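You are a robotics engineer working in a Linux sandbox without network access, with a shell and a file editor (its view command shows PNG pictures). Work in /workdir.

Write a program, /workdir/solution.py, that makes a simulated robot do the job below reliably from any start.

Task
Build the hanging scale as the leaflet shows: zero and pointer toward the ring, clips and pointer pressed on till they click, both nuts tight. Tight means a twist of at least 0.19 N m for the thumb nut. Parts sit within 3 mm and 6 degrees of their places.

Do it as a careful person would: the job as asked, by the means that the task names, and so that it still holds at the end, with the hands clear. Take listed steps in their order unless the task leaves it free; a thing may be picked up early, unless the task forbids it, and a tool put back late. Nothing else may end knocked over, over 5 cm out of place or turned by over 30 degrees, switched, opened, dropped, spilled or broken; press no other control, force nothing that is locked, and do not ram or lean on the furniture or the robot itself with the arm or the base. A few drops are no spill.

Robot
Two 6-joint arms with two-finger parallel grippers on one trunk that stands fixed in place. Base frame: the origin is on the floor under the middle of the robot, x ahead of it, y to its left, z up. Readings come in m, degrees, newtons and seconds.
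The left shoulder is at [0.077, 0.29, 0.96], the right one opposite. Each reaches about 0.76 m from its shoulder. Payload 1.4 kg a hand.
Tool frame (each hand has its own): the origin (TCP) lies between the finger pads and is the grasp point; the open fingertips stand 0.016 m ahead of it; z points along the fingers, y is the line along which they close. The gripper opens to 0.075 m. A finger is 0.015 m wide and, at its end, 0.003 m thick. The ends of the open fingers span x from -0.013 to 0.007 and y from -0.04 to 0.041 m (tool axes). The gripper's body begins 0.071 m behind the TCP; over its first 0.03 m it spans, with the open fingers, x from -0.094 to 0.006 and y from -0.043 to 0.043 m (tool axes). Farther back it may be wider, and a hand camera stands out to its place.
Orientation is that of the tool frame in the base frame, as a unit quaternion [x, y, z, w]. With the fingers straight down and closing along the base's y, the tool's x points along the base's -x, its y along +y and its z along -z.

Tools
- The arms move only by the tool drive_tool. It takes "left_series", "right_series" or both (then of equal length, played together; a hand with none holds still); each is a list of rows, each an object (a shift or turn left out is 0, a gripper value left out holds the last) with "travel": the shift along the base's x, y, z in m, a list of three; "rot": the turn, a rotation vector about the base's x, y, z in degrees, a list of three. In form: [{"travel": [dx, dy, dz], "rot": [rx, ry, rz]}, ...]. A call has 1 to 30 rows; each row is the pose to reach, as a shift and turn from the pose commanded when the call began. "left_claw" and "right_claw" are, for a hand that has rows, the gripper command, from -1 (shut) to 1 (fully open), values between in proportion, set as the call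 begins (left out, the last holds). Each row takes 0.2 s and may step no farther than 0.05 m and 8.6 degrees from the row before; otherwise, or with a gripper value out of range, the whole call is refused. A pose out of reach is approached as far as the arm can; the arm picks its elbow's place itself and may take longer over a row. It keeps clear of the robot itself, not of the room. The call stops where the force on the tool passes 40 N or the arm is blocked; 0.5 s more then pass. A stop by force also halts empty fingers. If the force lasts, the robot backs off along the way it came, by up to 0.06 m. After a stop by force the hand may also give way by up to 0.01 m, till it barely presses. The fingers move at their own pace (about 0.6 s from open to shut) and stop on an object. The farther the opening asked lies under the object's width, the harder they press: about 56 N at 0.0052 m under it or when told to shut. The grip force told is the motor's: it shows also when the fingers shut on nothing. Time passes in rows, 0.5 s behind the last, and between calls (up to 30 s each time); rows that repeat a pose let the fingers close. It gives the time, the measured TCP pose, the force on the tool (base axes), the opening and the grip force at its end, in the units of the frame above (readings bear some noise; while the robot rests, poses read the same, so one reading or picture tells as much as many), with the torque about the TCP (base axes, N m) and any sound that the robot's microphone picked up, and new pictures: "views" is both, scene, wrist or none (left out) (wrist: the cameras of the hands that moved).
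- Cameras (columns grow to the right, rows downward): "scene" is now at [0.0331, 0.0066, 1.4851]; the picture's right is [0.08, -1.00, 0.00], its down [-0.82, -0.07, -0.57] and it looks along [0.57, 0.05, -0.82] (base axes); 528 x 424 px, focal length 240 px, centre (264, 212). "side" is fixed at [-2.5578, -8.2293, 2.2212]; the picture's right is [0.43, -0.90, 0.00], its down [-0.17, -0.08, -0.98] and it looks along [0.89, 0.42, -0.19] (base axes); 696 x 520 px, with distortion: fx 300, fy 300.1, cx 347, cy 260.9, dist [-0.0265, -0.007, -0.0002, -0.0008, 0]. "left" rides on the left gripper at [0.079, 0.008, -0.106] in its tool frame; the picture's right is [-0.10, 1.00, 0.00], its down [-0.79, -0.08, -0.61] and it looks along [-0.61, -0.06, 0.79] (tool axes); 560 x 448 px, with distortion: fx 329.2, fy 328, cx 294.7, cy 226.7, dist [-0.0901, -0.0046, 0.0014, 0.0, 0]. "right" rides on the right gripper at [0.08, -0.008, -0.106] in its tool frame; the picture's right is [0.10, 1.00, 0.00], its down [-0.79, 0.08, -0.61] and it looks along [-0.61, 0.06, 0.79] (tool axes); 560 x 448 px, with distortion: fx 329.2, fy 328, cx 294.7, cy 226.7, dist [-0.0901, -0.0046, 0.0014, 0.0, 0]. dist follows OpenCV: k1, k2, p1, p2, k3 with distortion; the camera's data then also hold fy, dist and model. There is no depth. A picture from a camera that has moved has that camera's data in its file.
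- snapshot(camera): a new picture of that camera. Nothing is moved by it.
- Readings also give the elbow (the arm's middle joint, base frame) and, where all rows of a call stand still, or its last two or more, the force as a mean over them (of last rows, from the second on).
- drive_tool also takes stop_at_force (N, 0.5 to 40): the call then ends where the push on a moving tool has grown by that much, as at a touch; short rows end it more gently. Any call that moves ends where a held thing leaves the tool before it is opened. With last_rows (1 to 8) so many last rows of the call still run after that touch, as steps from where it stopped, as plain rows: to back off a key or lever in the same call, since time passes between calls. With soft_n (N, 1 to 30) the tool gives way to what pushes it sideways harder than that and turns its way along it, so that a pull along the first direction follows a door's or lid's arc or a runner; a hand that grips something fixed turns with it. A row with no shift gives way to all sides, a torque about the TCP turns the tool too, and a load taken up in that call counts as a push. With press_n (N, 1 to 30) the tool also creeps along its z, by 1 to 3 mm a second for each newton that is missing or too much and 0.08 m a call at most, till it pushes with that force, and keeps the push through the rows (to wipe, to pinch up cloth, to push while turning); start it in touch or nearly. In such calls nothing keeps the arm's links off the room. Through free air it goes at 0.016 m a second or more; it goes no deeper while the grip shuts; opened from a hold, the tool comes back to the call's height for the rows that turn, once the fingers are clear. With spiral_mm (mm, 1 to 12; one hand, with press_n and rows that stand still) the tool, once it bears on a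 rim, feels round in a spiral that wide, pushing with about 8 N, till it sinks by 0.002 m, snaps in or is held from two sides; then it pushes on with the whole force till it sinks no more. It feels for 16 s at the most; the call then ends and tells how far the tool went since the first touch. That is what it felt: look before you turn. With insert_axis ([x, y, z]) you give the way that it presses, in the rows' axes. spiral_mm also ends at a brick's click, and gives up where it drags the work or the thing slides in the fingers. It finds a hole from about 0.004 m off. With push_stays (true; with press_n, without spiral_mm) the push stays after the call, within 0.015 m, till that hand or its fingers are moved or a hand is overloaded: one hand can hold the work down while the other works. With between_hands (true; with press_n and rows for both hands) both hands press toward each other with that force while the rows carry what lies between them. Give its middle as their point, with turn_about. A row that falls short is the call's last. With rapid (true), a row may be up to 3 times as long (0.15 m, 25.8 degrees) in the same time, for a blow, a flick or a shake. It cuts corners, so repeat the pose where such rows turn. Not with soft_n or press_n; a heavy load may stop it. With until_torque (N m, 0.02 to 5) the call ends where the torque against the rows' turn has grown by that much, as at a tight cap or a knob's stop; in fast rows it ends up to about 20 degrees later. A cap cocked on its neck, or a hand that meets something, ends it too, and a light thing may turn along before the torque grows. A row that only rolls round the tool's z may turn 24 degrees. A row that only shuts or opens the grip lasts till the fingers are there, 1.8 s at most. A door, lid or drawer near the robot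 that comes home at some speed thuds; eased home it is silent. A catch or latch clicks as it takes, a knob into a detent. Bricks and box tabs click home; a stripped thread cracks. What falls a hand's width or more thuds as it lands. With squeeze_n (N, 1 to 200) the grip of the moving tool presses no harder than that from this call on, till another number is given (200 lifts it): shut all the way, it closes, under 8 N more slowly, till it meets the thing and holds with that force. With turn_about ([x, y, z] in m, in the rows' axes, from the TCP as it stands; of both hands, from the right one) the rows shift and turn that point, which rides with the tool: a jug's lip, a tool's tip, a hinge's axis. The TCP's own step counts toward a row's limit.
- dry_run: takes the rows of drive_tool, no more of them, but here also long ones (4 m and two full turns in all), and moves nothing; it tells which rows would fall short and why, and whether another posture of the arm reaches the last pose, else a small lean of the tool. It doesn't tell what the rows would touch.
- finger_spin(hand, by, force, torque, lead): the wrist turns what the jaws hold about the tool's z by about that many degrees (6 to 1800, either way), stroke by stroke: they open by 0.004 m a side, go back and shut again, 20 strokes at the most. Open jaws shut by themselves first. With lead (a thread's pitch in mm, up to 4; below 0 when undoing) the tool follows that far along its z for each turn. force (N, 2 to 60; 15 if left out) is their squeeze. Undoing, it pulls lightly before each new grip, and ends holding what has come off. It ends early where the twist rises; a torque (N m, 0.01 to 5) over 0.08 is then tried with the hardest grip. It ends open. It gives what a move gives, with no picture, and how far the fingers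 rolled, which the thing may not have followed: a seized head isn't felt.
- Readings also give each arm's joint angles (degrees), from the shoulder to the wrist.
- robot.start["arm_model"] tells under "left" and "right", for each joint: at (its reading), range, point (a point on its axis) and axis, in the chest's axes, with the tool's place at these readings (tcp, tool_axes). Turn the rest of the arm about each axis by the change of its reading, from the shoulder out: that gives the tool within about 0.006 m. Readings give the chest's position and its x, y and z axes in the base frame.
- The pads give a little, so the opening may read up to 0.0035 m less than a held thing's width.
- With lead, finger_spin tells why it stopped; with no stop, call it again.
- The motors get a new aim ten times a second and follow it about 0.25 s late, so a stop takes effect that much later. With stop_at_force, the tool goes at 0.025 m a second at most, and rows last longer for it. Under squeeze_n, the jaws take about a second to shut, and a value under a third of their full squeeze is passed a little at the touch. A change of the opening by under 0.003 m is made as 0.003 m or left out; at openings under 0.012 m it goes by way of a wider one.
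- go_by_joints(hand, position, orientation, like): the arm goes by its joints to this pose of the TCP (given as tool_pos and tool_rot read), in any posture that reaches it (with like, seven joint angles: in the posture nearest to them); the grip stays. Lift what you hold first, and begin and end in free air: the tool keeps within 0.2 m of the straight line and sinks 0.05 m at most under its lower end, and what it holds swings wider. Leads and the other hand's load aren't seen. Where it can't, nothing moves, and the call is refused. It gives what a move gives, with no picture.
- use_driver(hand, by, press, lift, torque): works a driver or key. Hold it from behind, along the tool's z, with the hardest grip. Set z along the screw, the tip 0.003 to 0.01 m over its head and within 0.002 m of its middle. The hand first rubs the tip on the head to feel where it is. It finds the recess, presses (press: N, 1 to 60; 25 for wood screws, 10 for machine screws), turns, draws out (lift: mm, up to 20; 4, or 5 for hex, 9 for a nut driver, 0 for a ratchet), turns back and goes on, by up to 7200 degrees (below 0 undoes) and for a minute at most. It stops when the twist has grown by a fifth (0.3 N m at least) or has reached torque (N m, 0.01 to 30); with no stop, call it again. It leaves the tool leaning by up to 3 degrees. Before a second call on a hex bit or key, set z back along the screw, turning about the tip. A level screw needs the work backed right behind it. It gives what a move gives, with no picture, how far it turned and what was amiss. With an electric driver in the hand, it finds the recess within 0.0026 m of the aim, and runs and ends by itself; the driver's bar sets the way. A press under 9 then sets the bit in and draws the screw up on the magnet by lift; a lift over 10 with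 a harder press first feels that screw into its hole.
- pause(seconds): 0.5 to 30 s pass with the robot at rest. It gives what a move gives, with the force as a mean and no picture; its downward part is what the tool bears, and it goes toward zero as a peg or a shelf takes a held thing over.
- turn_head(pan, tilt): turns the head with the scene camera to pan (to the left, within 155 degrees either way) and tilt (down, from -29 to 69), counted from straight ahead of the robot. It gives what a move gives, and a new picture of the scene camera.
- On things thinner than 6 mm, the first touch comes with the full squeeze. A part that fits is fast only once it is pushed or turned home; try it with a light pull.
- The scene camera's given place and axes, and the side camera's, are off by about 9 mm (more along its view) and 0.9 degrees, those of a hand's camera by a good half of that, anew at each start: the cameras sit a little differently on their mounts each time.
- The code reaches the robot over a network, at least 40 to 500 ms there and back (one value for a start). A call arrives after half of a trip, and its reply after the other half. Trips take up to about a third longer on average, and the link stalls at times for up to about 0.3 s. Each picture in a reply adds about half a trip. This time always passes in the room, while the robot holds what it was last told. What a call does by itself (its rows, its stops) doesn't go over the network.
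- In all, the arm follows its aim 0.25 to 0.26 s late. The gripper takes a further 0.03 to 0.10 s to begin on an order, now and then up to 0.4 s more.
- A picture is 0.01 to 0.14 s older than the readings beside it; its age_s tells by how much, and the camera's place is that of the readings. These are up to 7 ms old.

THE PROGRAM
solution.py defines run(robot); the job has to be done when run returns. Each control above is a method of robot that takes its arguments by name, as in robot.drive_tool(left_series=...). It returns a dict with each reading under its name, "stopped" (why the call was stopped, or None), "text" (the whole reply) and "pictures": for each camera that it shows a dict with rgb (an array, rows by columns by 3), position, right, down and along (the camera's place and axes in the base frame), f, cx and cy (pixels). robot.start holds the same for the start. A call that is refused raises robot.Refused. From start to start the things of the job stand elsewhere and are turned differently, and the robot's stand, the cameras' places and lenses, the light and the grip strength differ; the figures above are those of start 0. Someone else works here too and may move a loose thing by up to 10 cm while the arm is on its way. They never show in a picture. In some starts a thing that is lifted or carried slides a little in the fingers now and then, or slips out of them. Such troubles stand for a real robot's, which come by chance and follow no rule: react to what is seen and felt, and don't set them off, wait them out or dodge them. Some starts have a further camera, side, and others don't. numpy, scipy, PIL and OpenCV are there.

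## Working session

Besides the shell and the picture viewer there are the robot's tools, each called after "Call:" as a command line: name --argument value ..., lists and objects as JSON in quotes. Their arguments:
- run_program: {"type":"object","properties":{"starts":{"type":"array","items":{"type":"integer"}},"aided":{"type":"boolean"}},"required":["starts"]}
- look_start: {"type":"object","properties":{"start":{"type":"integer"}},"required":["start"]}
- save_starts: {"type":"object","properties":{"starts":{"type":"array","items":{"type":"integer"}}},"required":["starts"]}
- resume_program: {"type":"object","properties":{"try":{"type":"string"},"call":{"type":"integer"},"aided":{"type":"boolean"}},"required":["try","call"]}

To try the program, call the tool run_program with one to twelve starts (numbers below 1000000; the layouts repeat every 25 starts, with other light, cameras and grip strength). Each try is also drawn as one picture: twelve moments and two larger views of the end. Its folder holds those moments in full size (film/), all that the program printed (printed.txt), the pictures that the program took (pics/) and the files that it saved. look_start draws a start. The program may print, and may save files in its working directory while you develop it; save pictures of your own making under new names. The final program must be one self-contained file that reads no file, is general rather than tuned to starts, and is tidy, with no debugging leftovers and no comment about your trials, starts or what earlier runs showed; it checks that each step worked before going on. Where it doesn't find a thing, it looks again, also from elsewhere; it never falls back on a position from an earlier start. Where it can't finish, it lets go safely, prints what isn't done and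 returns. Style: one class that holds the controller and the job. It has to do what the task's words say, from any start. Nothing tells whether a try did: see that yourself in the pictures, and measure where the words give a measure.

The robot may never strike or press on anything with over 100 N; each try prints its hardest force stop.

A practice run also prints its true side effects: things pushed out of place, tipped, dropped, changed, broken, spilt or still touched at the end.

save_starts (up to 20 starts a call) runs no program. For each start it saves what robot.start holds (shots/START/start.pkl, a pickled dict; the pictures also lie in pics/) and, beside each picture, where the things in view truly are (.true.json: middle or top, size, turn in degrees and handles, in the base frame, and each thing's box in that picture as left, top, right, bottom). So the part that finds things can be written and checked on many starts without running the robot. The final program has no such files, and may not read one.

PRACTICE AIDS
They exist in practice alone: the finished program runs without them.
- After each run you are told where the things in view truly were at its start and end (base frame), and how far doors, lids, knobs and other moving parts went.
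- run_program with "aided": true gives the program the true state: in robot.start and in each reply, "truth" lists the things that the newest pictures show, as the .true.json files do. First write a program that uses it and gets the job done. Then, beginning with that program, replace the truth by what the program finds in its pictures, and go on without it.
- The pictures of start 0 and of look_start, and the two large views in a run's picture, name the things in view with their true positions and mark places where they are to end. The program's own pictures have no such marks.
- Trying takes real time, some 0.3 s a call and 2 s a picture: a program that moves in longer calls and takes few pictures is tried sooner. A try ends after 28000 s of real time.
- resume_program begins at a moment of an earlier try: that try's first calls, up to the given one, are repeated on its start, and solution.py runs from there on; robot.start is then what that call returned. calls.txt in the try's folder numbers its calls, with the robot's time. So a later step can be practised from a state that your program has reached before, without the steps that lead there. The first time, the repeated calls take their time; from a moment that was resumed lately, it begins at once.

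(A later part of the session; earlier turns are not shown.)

```bash
cd /workdir && ls && wc -l src/*.py
```

```text
__pycache__
adds.py
base.py
bias.py
build.py
calib.pkl
calib.py
calib2.py
caseT.pkl
cl.py
cov.py
crop.py
det.py
dev.py
dims.py
dry.py
dt.py
ed.py
ed.tmp.py
ed10.py
ed6.py
ed7.py
ed8.py
ed9.py
exp
ffit.py
fitall.py
grid.py
hold.py
kin.py
lg.py
models.py
mont.py
nut.py
o1.txt
o2.txt
off.py
ov.py
p8_old.py
params.pkl
pc.py
pics
pin.py
refit.py
runs
shapefit.py
shots
showstep.py
slides.py
solution.py
src
src_039
st.py
start0
sub.py
t.py
t1.py
t2.py
t3.py
t4.py
tile.py
tilts.py
tr.py
v
vis.py
why.py
   124 src/dbg.py
     4 src/end.py
   382 src/p1.py
   213 src/p2.py
   133 src/p3.py
   315 src/p4.py
   243 src/p5.py
   195 src/p6.py
   303 src/p7.py
   290 src/p8.py
  2202 total
```

```bash
cd /workdir && cat src/p4.py
```

```text
# ---------------------------------------------------------------- the robot and its job

SIGHT = np.array([-np.sin(19 * DEG), 0, np.cos(19 * DEG)])  # from a hand's camera, clear of the fingertips
LOOKS = np.array([turn('z', way) @ turn('y', -pitch) @ DOWN @ turn('z', roll)
                  for way in range(-90, 91, 15) for pitch in range(-20, 51, 10) for roll in (-50, -25, 0, 25, 50)])
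PRODS = np.array([turn('z', way) @ turn('y', -pitch) @ DOWN @ turn('z', roll) for way in range(-45, 46, 15)
                  for pitch in (0, 15, 30, 40, 47, 52, 56, 60) for roll in range(-90, 91, 30)])
STIFFNESS = np.array([255, 255, 255, 14, 14, 10])  # of the joints, in N m a radian
JOINT_DOUBT = np.array([0.6, 0.6, 0.6, 3.5, 2, 3]) * DEG
CHAIN = np.eye(6) + np.pad(np.tril(np.ones((3, 3)), -1), (1, 2))  # a link's pitch takes in the errors of those before it
AHEAD = frame((0.33, 0, 0.05)) @ DOWN  # from an arm's root: about here its readings tell the tool's place best
SHUT, SPARE = 4 * MM, 11 * MM  # the opening for looking, and how much wider than a part the fingers come down
GAZE = unit(np.array([-0.079, 0, 0.116]))  # from a hand's camera to its fingertips
GRIP, WIDE = 19 * MM, 44 * MM  # how high over a nut's seat the fingertips turn it, and their opening between strokes
SPINS = frame(GRIP * UP) @ turn('z', np.arange(0, -360, -7.5)) @ DOWN @ frame(-TIP)  # tool poses on a nut, clockwise
STROKES = (16, 12, 8, 6)  # how many of them a stroke may go through
PITCH, THREAD = 1 * MM, 5.8 * MM
SNUG, TIGHT = 0.2, 0.32  # N m; a nut needs 0.19
SKEW = {'hook bar': 1.3, 'hanger': 1.3, 'dial': 2.5, 'pointer': 2.5}  # degrees past which a part is turned true again
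ASKEW = 25 * DEG  # a part that is turned farther than this from what was planned is planned for anew
SAG = 4 * DEG  # a cover that droops farther than this is not held firmly
NUDGES = frame(np.array([(0, 0, 0)] * 3 + [(1.4, 0, 0), (-1.4, 0, 0), (0, 1.4, 0), (0, -1.4, 0), (0, 0, 0)]) * MM)
STOPOVER, CLEARING = 4, 3  # the costs of putting a part down on the way, and of moving one out of the way
CHART = MAP_CORNER + CELL * np.stack(np.meshgrid(*[np.arange(1.5, n, 4) for n in MAP_SIZE], indexing='ij'), -1)


class Mishap(Exception):
    """A step went wrong in a way that another try may mend."""


class ScaleBuilder:
    def __init__(self, robot):
        self.robot, self.now, self.heard = robot, robot.start, ''
        self.given_root, self.root, self.given_mount, self.mount, self.finger_fit, self.offsets = {}, {}, {}, {}, {}, {}
        for hand in HANDS:
            joints = robot.start['arm_model'][hand]['point']
            self.root[hand] = self.given_root[hand] = np.array([*joints[0][:2], joints[1][2]]) + robot.start['chest position']
            self.mount[hand] = self.given_mount[hand] = inv(self.read(hand)) @ make_view(robot.start['pictures'][hand])['read']
            self.offsets[hand] = np.zeros(6)
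        self.bench = 0.74  # a bench's usual height, till it is measured
        self.things, self.marks, self.sightings, self.views, self.site, self.kept = [], [], [], [], None, []
        self.edge, self.tall, self.home = np.float32(CHART[[0, 0, -1, -1], [0, -1, -1, 0]]), np.zeros(MAP_SIZE, bool), None
        self.top, self.unseen = np.ones((2, *CHART.shape[:2]), bool)
        self.counts = {material: np.zeros(CHART.shape[:2]) for material in ('bench', 'wood', 'paper')}
        self.grasps, self.seats = {kind: make_grasps(kind) for kind in PINCHES}, {}

    # ------------------------------------------------------------ where things are

    def read(self, hand):
        return frame(self.now[hand + '_tool_pos'], Rot.from_quat(self.now[hand + '_tool_rot']).as_matrix())

    def opening(self, hand):
        return self.now[hand + '_grip_width']

    def angles(self, hand, reading):
        return arm_angles(self.given_root[hand], reading)[0]

    def corrected(self, hand, reading):
        return arm_pose(self.root[hand], self.angles(hand, reading) + self.offsets[hand])

    def as_read(self, hand, T):
        return arm_pose(self.given_root[hand], arm_angles(self.root[hand], T)[0] - self.offsets[hand])

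    def tool(self, hand):
        return self.corrected(hand, self.read(hand))

    def add(self, kind, T):
        self.things.append(dict(kind=kind, T=T, hand=None, hold=None, seat=None, misses=0, drawn=[], felt=False))
        return self.things[-1]

    def all(self, kind):
        return [thing for thing in self.things if thing['kind'] == kind]

    @property
    def case(self):
        return self.all('case')[0]

    def loose(self):
        return [thing for thing in self.things if thing['kind'] in SEATS and thing['seat'] is None]

    def forget(self, thing):
        self.things = [t for t in self.things if t is not thing]

    def pose(self, thing):
        if thing['hand']:
            return self.tool(thing['hand']) @ thing['hold']
        return thing['T'] if thing['seat'] is None else self.pose(self.case) @ thing['seat']

    def carried(self, thing):
        return thing['hand'] or thing['seat'] is not None and self.case['hand']

    def terrain(self, without=(), caution=1):
        """The heights of all that stands on the bench; with caution, also of what may stand there."""
        standing = [t for t in self.things if not self.carried(t)
                    and not any(t is w or w['kind'] == 'case' and t['seat'] is not None for w in without)]
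        unknown = max([0] + [POINTS[kind][:, 2].max() + 0.008 for kind, n in KIT.items() if len(self.all(kind)) < n])
        H = height_map([(SHAPES[t['kind']], self.pose(t)) for t in standing], self.bench + caution * unknown)
        H[self.tall] = self.bench + caution * 0.25
        return H

    # ------------------------------------------------------------ moving

    def call(self, name, **arguments):
        self.now = getattr(self.robot, name)(**arguments)
        self.heard += ''.join(line for line in self.now['text'].splitlines() if line.startswith('heard'))
        return self.now

    def strain(self, hand, T):
        """How awkward tool poses are for an arm; inf where it can't take them."""
        q, stretch = arm_angles(self.root[hand], T)
        way, upper, fore, pitch, swing, roll = np.moveaxis(np.degrees(q - self.offsets[hand]), -1, 0)
        wrist, roll = np.abs(fore - pitch - 13.8), np.abs(roll)
        can = (stretch < 0.513) & (upper - fore > 14) & (upper - fore < 145) & (wrist < 85) & (roll < 115)
        ahead = (T[..., 0, :3] @ BULK.T).min(-1) + T[..., 0, 3]  # of the robot's own body
        can &= (np.abs(swing) < 75) & (np.abs(way) < 95) & (ahead > 0.183)
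        excess = (stretch - 0.45) / 0.04, (roll - 95) / 18, (wrist - 72) / 12, (0.25 - stretch) / 0.05, (0.205 - ahead) / 0.015
        cost = sum(np.maximum(x, 0) ** 2 for x in excess)
        return np.where(can, cost, np.inf)

    def within_reach(self, hand, T):
        """Poses drawn in toward the shoulder as far as the elbow needs."""
        q = arm_angles(self.root[hand], T)[0]
        lack = np.maximum(14 * DEG - (q[..., 1] - q[..., 2]), 0) / 2
        q[..., 1] += lack
        q[..., 2] -= lack
        return arm_pose(self.root[hand], q)

    def drive(self, hand, path, opening=None, **options):
        """Leads the tool through true poses. Tells whether it went on to the end."""
        goals = np.array([self.read(hand), *self.as_read(hand, np.array(path))])
        if opening is not None:
            options[hand + '_claw'] = float(np.clip(opening / 0.0375 - 1, -1, 1))
        for i in range(1, len(goals), 30):
            steps = gap(goals[i - 1], goals[i:i + 30])
            rows = [dict(travel=s[:3].tolist(), rot=np.degrees(s[3:]).tolist()) for s in steps]
            if self.call('drive_tool', **{hand + '_series': rows}, **options)['stopped']:
                return False
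        return True

    def bear(self, hand, path, point, force):
        """Leads the tool along a path while a point of it pushes with a force. The soft joints get the lead that this takes."""
        q = arm_angles(self.root[hand], np.array([path[0]] * 6 + list(path) + [path[-1]] * 4))[0]
        places = (arm_pose(self.root[hand], q[:, None] + 1e-4 * np.c_[np.zeros(6), CHAIN].T) @ np.r_[point, 1])[..., :3]
        lead = (places[:, 1:] - places[:, :1]) / 1e-4 @ force / STIFFNESS @ CHAIN.T
        share = np.r_[np.arange(1, 7) / 6, np.ones(len(path)), np.arange(3, -1, -1) / 4]
        self.drive(hand, arm_pose(self.root[hand], q + share[:, None] * lead))

    def straight(self, start, goal, step=0.025):
        x = gap(start, goal)
        n = int(max(length(x[:3]) / step, length(x[3:]) / (5 * DEG))) + 1
        x = np.outer(np.arange(1, n + 1) / n, x)
        return frame(start[:3, 3] + x[:, :3], Rot.from_rotvec(x[:, 3:]).as_matrix() @ start[:3, :3])

    def swing(self, hand, start, goal, step):
        """A path on which all joints turn evenly."""
        a, b = arm_angles(self.root[hand], np.array([start, goal]))[0]
        fine = arm_pose(self.root[hand], np.linspace(a, b, 41))
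        x = gap(fine[:-1], fine[1:])
        rows = np.r_[0, np.cumsum(np.maximum(length(x[:, :3]) / step, length(x[:, 3:]) / (6.5 * DEG)))]
        u = np.interp(np.linspace(0, rows[-1], int(rows[-1]) + 2), rows, np.linspace(0, 1, 41))
        return arm_pose(self.root[hand], a + u[:, None] * (b - a))

    def slide_to(self, hand, goal, step=0.025, **options):
        return self.drive(hand, self.within_reach(hand, self.straight(self.tool(hand), goal, step)), **options)

    def settle(self, hand, goal, close=0.5 * MM, tries=4):
        """Goes straight to a pose, and corrects till the readings agree."""
        for _ in range(tries):
            x = gap(self.tool(hand), goal)
            if length(x[:2]) < close and abs(x[2]) < 1.5 * close and length(x[3:]) < close / 0.06:
                break
            if not self.slide_to(hand, goal):
                raise Mishap('the hand met something, or lost its load')

    def load(self, hand):
        """Points of what a hand carries, in its tool's frame; lowered by as much as they may droop."""
        tool = self.tool(hand)
        loads = [carry(self.pose(t), FLESH[t['kind']]) for t in self.things if self.carried(t) == hand]
        return [carry(inv(tool), p - np.outer(0.1 * length(p[:, :2] - tool[:2, 3]), UP)) for p in loads]

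    def travel(self, hand, goal, opening=None):
        """Goes to a pose through free air: up as far as needed, over, and down."""
        H, start, load = cv2.dilate(self.terrain(), disc(8)), self.tool(hand), self.load(hand)
        points = np.vstack([gripper_points(w) for w in {self.opening(hand), opening or self.opening(hand)}] + load)
        step = 0.022 if load else 0.035
        for level in min(start[2, 3], goal[2, 3]) + np.arange(0, 0.2, 0.012):
            a, b = [raised(T, max(0, level - T[2, 3])) for T in (start, goal)]
            over = self.swing(hand, *self.within_reach(hand, np.array([a, b])), step)
            if clearance(H, self.swing(hand, over[0], over[-1], 0.008), points).min() > 0.014:
                break
        up = self.straight(start, a, step) if a[2, 3] > start[2, 3] + MM else over[:0]
        down = [b, *self.straight(b, goal, step)] if b[2, 3] > goal[2, 3] + MM else []
        if not self.drive(hand, self.within_reach(hand, np.array([*up, *over, *down, goal])), opening):
            self.slide_to(hand, raised(self.tool(hand), 0.03))
            raise Mishap('the arm met something on its way, or lost its load')

    def park(self, hand, lift=0):
        side = np.sign(self.root[hand][1])
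        rest = frame(self.root[hand] + (0.17, side * 0.13, lift)) @ turn('z', side * 35) @ DOWN
        if length(gap(self.tool(hand), rest)[:3]) > 0.025:
            self.travel(hand, rest)

    def make_way(self, hand):
        self.park(HANDS[1 - HANDS.index(hand)])

    # ------------------------------------------------------------ looking

    def look(self, hand):
        """A view from a hand's camera, or from the head's if there is no hand."""
        view = make_view(self.robot.snapshot(camera=hand or 'scene')['pictures'][hand or 'scene'])
        view.update(hand=hand)
        if hand:
            view.update(fingers=finger_solids(hand, self.opening(hand)), reading=view['read'] @ inv(self.given_mount[hand]))
        return view

    def camera(self, view):
        return self.corrected(view['hand'], view['reading']) @ self.mount[view['hand']] if view['hand'] else view['read']

    def scenery(self, view, without=()):
        """All that a view may show, as solids with their poses in the camera's frame. The fingers come first."""
        to_camera = inv(self.camera(view))
        scene = [(view['fingers'], inv(self.mount[view['hand']]))] if view['hand'] else []
        return scene + [(SHAPES[t['kind']], to_camera @ self.pose(t)) for t in self.things if not any(t is w for w in without)]

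    def see(self, view, thing, errors, search=0, guess=None, near=None):
        """Fits a thing, or what is near a point of it, to a view; errors is what doubt() takes. Finds a pose in the base frame."""
        kind, C, T = thing['kind'], self.camera(view), self.pose(thing) if guess is None else guess
        seated = [t for t in self.things if t['seat'] is not None] if kind == 'case' else []
        solids = SHAPES[kind] + [s for t in seated for s in moved(SHAPES[t['kind']], t['seat'])]
        others = self.scenery(view, [thing] + seated)
        if near is not None:
            others.append(([s for s in solids if length(s['centre'] - near) > 0.035], inv(C) @ T))
            solids = [s for s in solids if length(s['centre'] - near) <= 0.035]
        found = fit(view, solids, inv(C) @ T, doubt(T, *errors), others, (8, 5, 3, 2) if search > 10 else (4, 3, 2), search)
        headed = HEADINGS[kind](view, found['T']) if kind == 'clip' or kind in HEADINGS and errors[3] >= 2 else None
        if headed is not None and headed is not found['T']:
            found = fit(view, solids, headed, doubt(T, 1, errors[1] / 2, errors[2] / 2, 2), others, (4, 3, 2))
        return dict(found, seen=found['T'], T=C @ found['T'], headed=headed is not None)

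    def vantages(self, hand, target, distance):
        """Tool poses from which a hand's camera sees a point, and their costs."""
        way = target - self.root[hand]
        tools = turn('z', np.degrees(np.arctan2(way[1], way[0]))) @ LOOKS
        tools[:, :3, 3] = target - tools[:, :3, :3] @ (self.mount[hand][:3, 3] + distance * SIGHT)
        cost = self.strain(hand, tools) + 6 * (1 + (tools[:, :3, :3] @ SIGHT)[:, 2])
        tools, cost = tools[np.isfinite(cost)], cost[np.isfinite(cost)]
        free = clearance(cv2.dilate(self.terrain(), disc(12)), tools, gripper_points(SHUT)) > 0.02
        return tools[free], cost[free]

    def look_at(self, hand, target, distance, unlike=(), novelty=1.5):
        """A view of a point with shut fingers, from a posture unlike those of the given views; None if there is none."""
        tools, cost = self.vantages(hand, np.array(target), distance)
        if not len(tools):
            return None
        earlier = [self.angles(hand, view['reading']) for view in unlike if view['hand'] == hand]
        if earlier:
            q = arm_angles(self.root[hand], tools)[0]
            cost = cost - novelty * length((q[:, None] - earlier) * (2, 2, 2, 2, 2, 1)).min(1)
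        self.make_way(hand)
        self.travel(hand, tools[cost.argmin()], SHUT)
        return self.look(hand)

    # ------------------------------------------------------------ learning the errors of the arms and cameras

    def find_fingers(self, view):
        """Tells from the open fingers how a hand's camera truly sits."""
        hand = view['hand']
        given = self.given_mount[hand]
        A = np.kron(np.eye(2), given[:3, :3])
        A[:3, 3:] = np.cross(given[:3, 3], given[:3, :3].T).T
        spread = A @ np.diag(np.square([0.004, 0.004, 0.005, 0.006, 0.006, 0.006])) @ A.T
        found = max((fit(view, view['fingers'], inv(given), spread, (), (10, 6, 4, 3, 2), 40, frame(UP * z) @ inv(given))
                     for z in (-0.008, 0, 0.008)), key=lambda found: found['share'])
        if found['share'] > 0.65:
            self.finger_fit[hand], self.mount[hand] = found, inv(found['T'])
        return hand in self.finger_fit

    def mark_case(self, height):
        """Begins to use the case, where it stands this high over the bench, as a mark to measure the arms by."""
        self.marks.append(dict(height=height, place=np.r_[self.case['T'][:2, 3], heading(self.case['T']) * DEG]))

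    def note_case(self, view, found):
        noise = 4 * found['cov'] + doubt(found['T'], 0.8, 0.8, 0.2, 0.2)
        self.sightings.append(dict(hand=view['hand'], q=self.angles(view['hand'], view['reading']), seen=found['seen'],
                                   weight=np.linalg.inv(np.linalg.cholesky(noise)), mark=len(self.marks) - 1))

    def calibrate(self):
        """Finds the errors of the arms and cameras, the bench's height and the marks that agree with all sightings."""
        side, mark, q, seen, weight = [np.array([HANDS.index(s[k]) if k == 'hand' else s[k] for s in self.sightings])
                                       for k in ('hand', 'mark', 'q', 'seen', 'weight')]
        given, places = np.array([self.given_root[h] for h in HANDS]), np.array([m['place'] for m in self.marks])
        fingers = np.array([self.finger_fit[h]['T'] for h in HANDS])
        slack = np.array([np.linalg.cholesky(2 * self.finger_fit[h]['cov']) for h in HANDS])
        heights, ahead = np.array([m['height'] for m in self.marks]), arm_angles(np.zeros(3), AHEAD)[0]

        def unpack(x):
            arms, place = x[:30].reshape(2, 15), places + x[31:].reshape(-1, 3) * (0.01, 0.01, 0.05)
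            offsets, bench = (arms[:, :6] * JOINT_DOUBT) @ CHAIN.T, self.bench + 0.01 * x[30]
            roots = given + AHEAD[:3, 3] - arm_pose(np.zeros(3), ahead + offsets)[:, :3, 3] + 3 * MM * arms[:, 6:9]
            mounts = inv(fingers @ twist((slack @ arms[:, 9:, None])[..., 0]))
            marks = frame(np.c_[place[:, :2], bench + heights]) @ turn('z', np.degrees(place[:, 2]))
            return offsets, roots, mounts, bench, place, marks

        def misses(x):
            offsets, roots, mounts, _, _, marks = unpack(x)
            miss = untwist(inv(arm_pose(roots[side], q + offsets[side]) @ mounts[side] @ seen) @ marks[mark])
            miss = (weight @ miss[..., None])[..., 0]
            return np.r_[(miss / (1 + (miss ** 2).mean(1, keepdims=True) / 3) ** 0.4).ravel(), x[:30], x[30:] / 10]

        *arms, self.bench, place, marks = unpack(least_squares(misses, np.zeros(31 + places.size), max_nfev=25).x)
        self.offsets, self.root, self.mount = [dict(zip(HANDS, x)) for x in arms]
        self.case['T'] = marks[-1]
        for m, p in zip(self.marks, place):
            m['place'] = p
```

```bash
cd /workdir && cat src/p7.py
```

```text
    # ------------------------------------------------------------ taking, putting and drawing things

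    def grip(self, hand, opening):
        self.drive(hand, [self.tool(hand)] * 2, opening)

    def lift(self, hand, height):
        self.settle(hand, raised(self.tool(hand), height), 2 * MM, 2)

    def lower(self, hand, goal, beyond):
        """Goes slowly down to a pose and tries to go beyond, so as to bear lightly on what it meets. Gives the height left."""
        end = raised(goal, -beyond)
        self.drive(hand, self.within_reach(hand, np.array([*self.straight(self.tool(hand), end, 0.004), end])))
        return self.tool(hand)[2, 3] - goal[2, 3]

    def press(self, hand, force, depth, **options):
        """Lets the tool creep straight down, through about that depth of free air, till it bears with a force."""
        self.drive(hand, [self.tool(hand)] * min(5 + int(depth / 0.0016), 30), press_n=force, insert_axis=[0, 0, -1], **options)

    def seek(self, thing):
        """Takes a close look at a loose part, and searches for it if it is no longer there."""
        kind = thing['kind']
        if kind == 'case':
            return self.seek_case()
        self.forget(thing)
        self.unseen |= length(CHART - middle(kind, thing['T'])[:2]) < 0.13
        self.glance(middle(kind, thing['T']), close_range(kind))
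        self.find(kind)
        thing.update(T=self.things[-1]['T'])
        self.things[-1], self.views = thing, []

    def seek_case(self):
        """Looks for the case about where it was, from above, and then from elsewhere."""
        for distance in (0.3, 0.36, 0.4, 0.33, 0.3, 0.27, 0.35):
            view = self.glance(middle('case', self.case['T']), distance)
            if view and self.place_case(view):
                self.views = []
                return
        raise RuntimeError('the case is lost from sight')

    def place_case(self, view):
        """Finds the case in a view, by its dial once that is in, though it may have been pushed and turned."""
        case, dial, guesses = self.case, self.fitted('dial', 0), [self.case['T']]
        kind, seat = ('dial', dial['seat']) if dial else ('case', np.eye(4))
        own = [t for t in self.things if t is case or t['seat'] is not None]
        for _, poses in self.spot(view, kind, self.ground([case]) + seat[2, 3], own)[:1]:
            guesses.append(max(poses[0] @ inv(seat) @ turn('z', [0, 180]), key=lambda T: T[:3, 0] @ case['T'][:3, 0]))
        fits = [self.see(view, case, (12, 12, 6, 8), 40, T @ turn('z', spin)) for T in guesses for spin in (0, 7, -7)]
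        found = max(fits, key=lambda found: found['share'])
        zero = find_zero(view, found['seen'] @ seat) if dial else None
        if zero is not None:
            found = self.see(view, case, (3, 2, 1, 3), 12, self.camera(view) @ zero @ inv(seat))
        if found['share'] > 0.5:
            case['T'] = found['T']
        return found['share'] > 0.5 and (zero is not None or not dial)

    def spy(self, hand, thing, errors, search):
        """Corrects the pose of a thing on the bench by a picture from where the hand is. Tells whether it showed."""
        if thing['kind'] in ROUND:
            thing['T'], errors = self.resting(thing), (errors[0], 0.3, 0.3, errors[3])
        found = self.see(self.look(hand), thing, errors, search)
        if found['share'] > 0.5:
            poses = alike(thing['kind'], found['T'])
            thing['T'] = poses[length(gap(poses, thing['T'])[:, 3:]).argmin()]
        return found['share'] > 0.5

    def reckon(self, thing, height):
        """Takes a held thing to be at this height, on the same line of sight from the hand's camera."""
        T, tool = self.pose(thing), self.tool(thing['hand'])
        sight = T[:3, 3] - (tool @ self.mount[thing['hand']])[:3, 3]
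        thing['hold'] = inv(tool) @ frame(sight * (height - T[2, 3]) / min(sight[2], -0.03)) @ T

    def swivelled(self, thing, turns):
        """The poses of a held thing after these turns between the pads."""
        pivot = frame(TIP - 3 * MM * UP)
        return self.tool(thing['hand']) @ pivot @ turns @ inv(pivot) @ thing['hold']

    def check_lean(self, pinion, view):
        """Corrects a held pinion's lean by the length of its patch of colour, which tells it better than its edges do."""
        signs = np.float32(coloured(view, 'brass') | coloured(view, 'wood') & (view['light'] < -15)) * 2 - 1
        angles = np.arange(-22.5, 23, 1.5)
        poses = self.swivelled(pinion, turn('y', angles))
        scores = np.array([match(view, signs, 'pinion', inv(self.camera(view)) @ T, 14)[0] for T in poses])
        if scores.max() > max(scores[np.abs(angles) < 4].max() + 0.02, 0.72):
            pinion.update(hold=inv(self.tool(pinion['hand'])) @ poses[scores.argmax()], share=1.0)

    def check_hold(self, thing, view, play=1.5 * MM):
        """Corrects how a thing sits in the fingers by a view. Tells whether it is still there."""
        if thing['kind'] == 'pinion':
            self.check_lean(thing, view)
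        hand, kind, T = thing['hand'], thing['kind'], self.pose(thing)
        lean = 1 if kind in ('dial', 'cover') else 0.05
        found = self.see(view, thing, (0.3, 0.3, lean, 0.5))
        if found['share'] < 0.95 * thing['share']:
            found = max(found, self.see(view, thing, (2, 1.5, lean, 2), 8), key=lambda f: f['share'] + 0.06 * (f is found))
        if kind == 'cover':
            tries = [self.see(view, thing, (1, 1, 1.5, 1), 0, guess) for guess in self.swivelled(thing, turn('y', [2, -2, 4, -4]))]
            found = max([found] + tries, key=lambda f: f['share'] + 0.04 * (f is found))
        if found['share'] < {'clip': 0, 'pinion': 0.35, 'nut': 0.35, 'pointer': 0.35}.get(kind, 0.5):
            turns = np.vstack([turn('y', [0, 6, -6, 15, -15]), turn('z', [5, -5])])[:5 if kind in ROUND else 7]
            tries = [self.see(view, thing, (3, 3, 5, 4), 16, guess) for guess in self.swivelled(thing, turns)]
            signs = self.signs(view, MATERIALS[SHAPES[kind][0]['material']], [thing])
            found = max([found] + tries, key=lambda f: f['share'] + 2 * match(view, signs, kind, f['seen'], 0)[0] + 0.25 * (f is found))
        if found['share'] > 0.35:
            thing.update(hold=inv(self.tool(hand)) @ found['T'], share=max(found['share'], 0.6))
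            x = gap(T, found['T'])
            if length(np.cross(x[:3], unit(T[:3, 3] - self.camera(view)[:3, 3]))) < play and length(x[3:]) < ASKEW and kind != 'cover':
                self.reckon(thing, T[2, 3])
        return found['share'] > 0.35 and self.opening(hand) > 0.7 * MM

    def take(self, thing, hand, grasp):
        """Picks a thing up. Tells whether it is in the hand; if not, its place has been looked at anew."""
        kind = thing['kind']
        G, width = self.grasps[kind]['tool'][grasp], self.grasps[kind]['width'][grasp]
        self.make_way(hand)
        self.travel(hand, raised(thing['T'] @ G, 0.035), width + SPARE)
        if not self.spy(hand, thing, (8, 6, 8, 6) if kind == 'bridge' else (8, 2, 1, 5), 30):
            self.seek(thing)
            return False
        for height in (0.016, 0.014):
            cost = self.handling(kind, self.resting(thing)[None], self.terrain([thing]))[0, HANDS.index(hand), grasp]
            if length(gap(self.tool(hand), thing['T'] @ G)[3:]) > ASKEW or np.isinf(cost) and height > 0.015:
                self.shun(thing, grasp)
                return False
            self.settle(hand, raised(thing['T'] @ G, height), MM, 2)
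            if height > 0.015:
                self.spy(hand, thing, (2, 1.5, 1, 2), 8)
        left = self.lower(hand, thing['T'] @ G, (1 if kind in ROUND + ('case', 'bridge') else 6 if kind == 'cover' else 4) * MM)
        if left < 3.5 * MM:
            self.grip(hand, 0)
            if -4.5 * MM < self.opening(hand) - width < 2 * MM:
                tips = carry(self.tool(hand), gripper_points(width))[:, 2].min() - carry(thing['T'], POINTS[kind])[:, 2].min()
                thing.update(hand=hand, hold=inv(self.tool(hand)) @ raised(thing['T'], min(tips, 0)), share=1.0, grasp=grasp, felt=False)
                self.lift(hand, 0.03)
                if self.check_hold(thing, self.look(hand), 4 * MM):
                    turned = length(untwist(thing['hold'] @ G)[3:])
                    if turned > ASKEW:
                        raise Mishap(f'the {kind} is held the wrong way')
                    if kind != 'cover' or turned < SAG:
                        return True
                self.lower(hand, thing['T'] @ G, 0)
                thing.update(hand=None)
        self.grip(hand, width + SPARE)
        self.lift(hand, 0.04)
        self.seek(thing)
        self.shun(thing, grasp)
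        return False

    def shun(self, thing, grasp):
        """Makes a grasp that has failed, and those like it, dearer."""
        tools = self.grasps[thing['kind']]['tool']
        thing['misses'] = thing['misses'] + 2.0 * (length(gap(tools, tools[grasp]) * (1, 1, 1, 0.02, 0.02, 0.02)) < 0.007)

    def ease(self, hand, left, beyond):
        """Takes back most of the push that lower() left."""
        self.slide_to(hand, raised(self.tool(hand), np.clip(left + beyond - 1.5 * MM, 0, 0.012)))

    def let_go(self, thing):
        """Opens the fingers as far as there is room, and draws them off upward."""
        hand, tool, rise = thing['hand'], self.tool(thing['hand']), 0.06 if thing['kind'] == 'case' else 0.032
        thing.update(T=self.pose(thing), hand=None)
        H, widths = cv2.dilate(self.terrain(), disc(1)), self.opening(hand) + np.array([18, 14, 11, 8]) * MM
        width = next((w for w in widths if clearance(H, raised(tool, 3 * MM)[None], gripper_points(w))[0] > 0), widths[-1])
        self.grip(hand, max(width, 13 * MM))
        self.drive(hand, self.within_reach(hand, self.straight(self.tool(hand), raised(self.tool(hand), rise), 0.006)))

    def put(self, thing, goal):
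        """Puts what a hand holds down on the bench."""
        hand, kind = thing['hand'], thing['kind']
        tool = goal @ self.grasps[kind]['tool'][thing['grasp']]
        hover = (0.035 if kind == 'case' else 0.015) + max(self.bench - carry(tool @ thing['hold'], POINTS[kind])[:, 2].min(), 0)
        self.travel(hand, raised(tool, hover))
        if self.check_hold(thing, self.look(hand)):
            held = tool @ thing['hold']
            x = gap(held, goal) * (1 if kind in ROUND else (1, 1, 0, 0, 0, 1))
            if length(x[3:]) < ASKEW:
                tool = self.within_reach(hand, frame(held[:3, 3]) @ twist(x) @ frame(-held[:3, 3]) @ tool)
        self.settle(hand, raised(tool, hover - 0.005), 1.5 * MM)
        left = self.lower(hand, tool, 4 * MM)
        self.ease(hand, left, 4 * MM)
        if kind == 'case':
            self.settle(hand, raised(tool, max(left, 0)), 1.5 * MM, 3)
        self.let_go(thing)
        if length(gap(thing['T'], goal)[3:]) < 90 * DEG:
            thing['T'] = goal
        if not self.spy(hand, thing, (6, 2, 1, 5), 20):
            self.seek(thing)

    def draw_near(self, thing):
        """Draws a part that can't be gripped where it lies to a better place, under a fingertip."""
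        kind, H = thing['kind'], self.terrain([thing])
        ways = list(self.drags(thing))
        if not ways:
            raise RuntimeError(f'the {kind} is out of reach')
        far = self.remoteness(H)
        hand, first, last, after, _ = min(ways, key=lambda way: way[4] + min(
            self.handling(kind, alike(kind, way[3])[::3], H).min(), 25 + 80 * far[square(middle(kind, way[3]))]))
        before = thing['T']
        self.make_way(hand)
        self.travel(hand, raised(first, 0.025), 0)
        if self.spy(hand, thing, (8, 2, 1, 5), 30):
            shift = frame(middle(kind, thing['T']) - middle(kind, before))
            first, last = self.within_reach(hand, shift @ np.array([first, last]))
            for height in (0.008, MM):
                self.settle(hand, raised(first, height), MM, 2)
            self.bear(hand, [first, *self.straight(first, last, 0.004)], TIP, 4 * unit(last[:3, 3] - first[:3, 3]) - 7 * UP)
            self.lift(hand, 0.03)
            thing['T'] = after
            thing['drawn'].append(first[:3, 3])
        self.seek(thing)

    def put_aside(self, thing):
        self.fetch(thing, np.minimum(self.seating(thing['kind'], 0, self.site[None])[0].min(0), 20), False)

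    def make_room(self, thing, final, direct, dear):
        """Puts other parts aside if they alone make it so dear to take a part or to pass it on. Tells whether it did."""
        kind, others = thing['kind'], [t for t in self.loose() if t is not thing and t['kind'] not in HANDLES]
        cost, _, grasp, pose, goal = self.route(thing, final, direct, others)
        if cost >= dear - 2 * CLEARING or self.kept:
            return False
        places = [pose] if goal is None else [pose, goal]
        self.kept = [(SHAPES[kind], T) for T in places]
        taken = cv2.dilate(height_map(self.kept, 0), disc(16)) > 0
        for T in places:
            points = carry(T @ self.grasps[kind]['tool'][grasp], gripper_points(self.grasps[kind]['width'][grasp] + SPARE))
            taken[cells(points[points[:, 2] < self.bench + 0.035, :2])] = True
        way = [t for t in others if cv2.dilate(np.uint8(taken), disc(4))[cells(footprint(t['kind'], t['T']))].any()]
        try:
            for other in way:
                self.put_aside(other)
        finally:
            self.kept = []
        return bool(way)

    def fetch(self, thing, final, direct=True):
        """Gets a thing into a hand, in a grasp whose final cost is low. Not direct: puts it aside."""
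        for _ in range(16):
            cost, hand, grasp, pose, goal = self.route(thing, final, direct)
            if cost > final.min() + 3 * STOPOVER and self.make_room(thing, final, direct, cost):
                continue
            if np.isinf(cost):
                self.draw_near(thing)
                continue
            thing['T'] = pose
            if self.take(thing, hand, grasp):
                if goal is not None:
                    self.put(thing, goal)
                if goal is None or not direct:
                    return
        raise RuntimeError(f"the {thing['kind']} could not be picked up")

    def level(self):
        return self.case['T'][2, 2] > np.cos(2.5 * DEG)

    def move_case(self, steps):
        """Clears a place on the bench where the arms can do these steps, and stands the case there."""
        if self.all('dial')[0]['seat'] is not None:
            raise RuntimeError('the scale has got out of reach')
        self.site, looked = self.work_spot(steps), False
        while (way := [thing for thing in self.loose() if self.in_the_way(thing, self.site[None])[0]]) or not looked:
            looked = not way
            if way:
                self.put_aside(way[0])
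            for thing in self.loose() if looked and self.level() else ():
                if length(middle(thing['kind'], thing['T']) - self.site[:3, 3]) < 0.25:
                    self.seek(thing)
        for _ in range(4):
            self.fetch(self.case, self.handling('case', self.site[None], self.terrain([self.case]))[0])
            self.put(self.case, self.site)
            x = gap(self.case['T'], self.site)
            if not self.level():
                raise Mishap('something lies under the case')
            if length(x[:2]) < 0.008 and abs(x[5]) < 5 * DEG:
                break
        else:
            raise Mishap('the case could not be stood in its place')
        self.mark_case(0)
        for hand in HANDS:
            self.measure_arm(hand, 3)
        self.site = self.case['T']

    def draw_back(self):
        """If the case has been pushed from its place, takes it by an ear and draws it back."""
        case, x, ears = self.case, gap(self.case['T'], self.site), frame(0.04 * UP)
        if length(x[:2]) < 0.015 and abs(x[5]) < 10 * DEG or not self.level():
            return
        cost = self.handling('cover', np.array([case['T'], *self.straight(case['T'], self.site)]) @ ears, self.terrain([case])).max(0)
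        if np.isinf(cost.min()):
            return
        k, grasp = np.unravel_index(cost.argmin(), cost.shape)
        hand, G = HANDS[k], ears @ self.grasps['cover']['tool'][grasp]
        self.make_way(hand)
        self.travel(hand, raised(case['T'] @ G, 0.065), 0.04)
        if not self.check_case(self.look(hand)):
            raise Mishap('the case has moved')
        self.settle(hand, raised(case['T'] @ G, 0.058), MM, 2)
        self.lower(hand, case['T'] @ G, 0)
        self.grip(hand, 0)
        self.drive(hand, self.straight(case['T'], self.site, 0.005) @ G)
        self.grip(hand, 0.04)
        self.lift(hand, 0.06)
        case['T'] = self.site
        self.seek_case()
```

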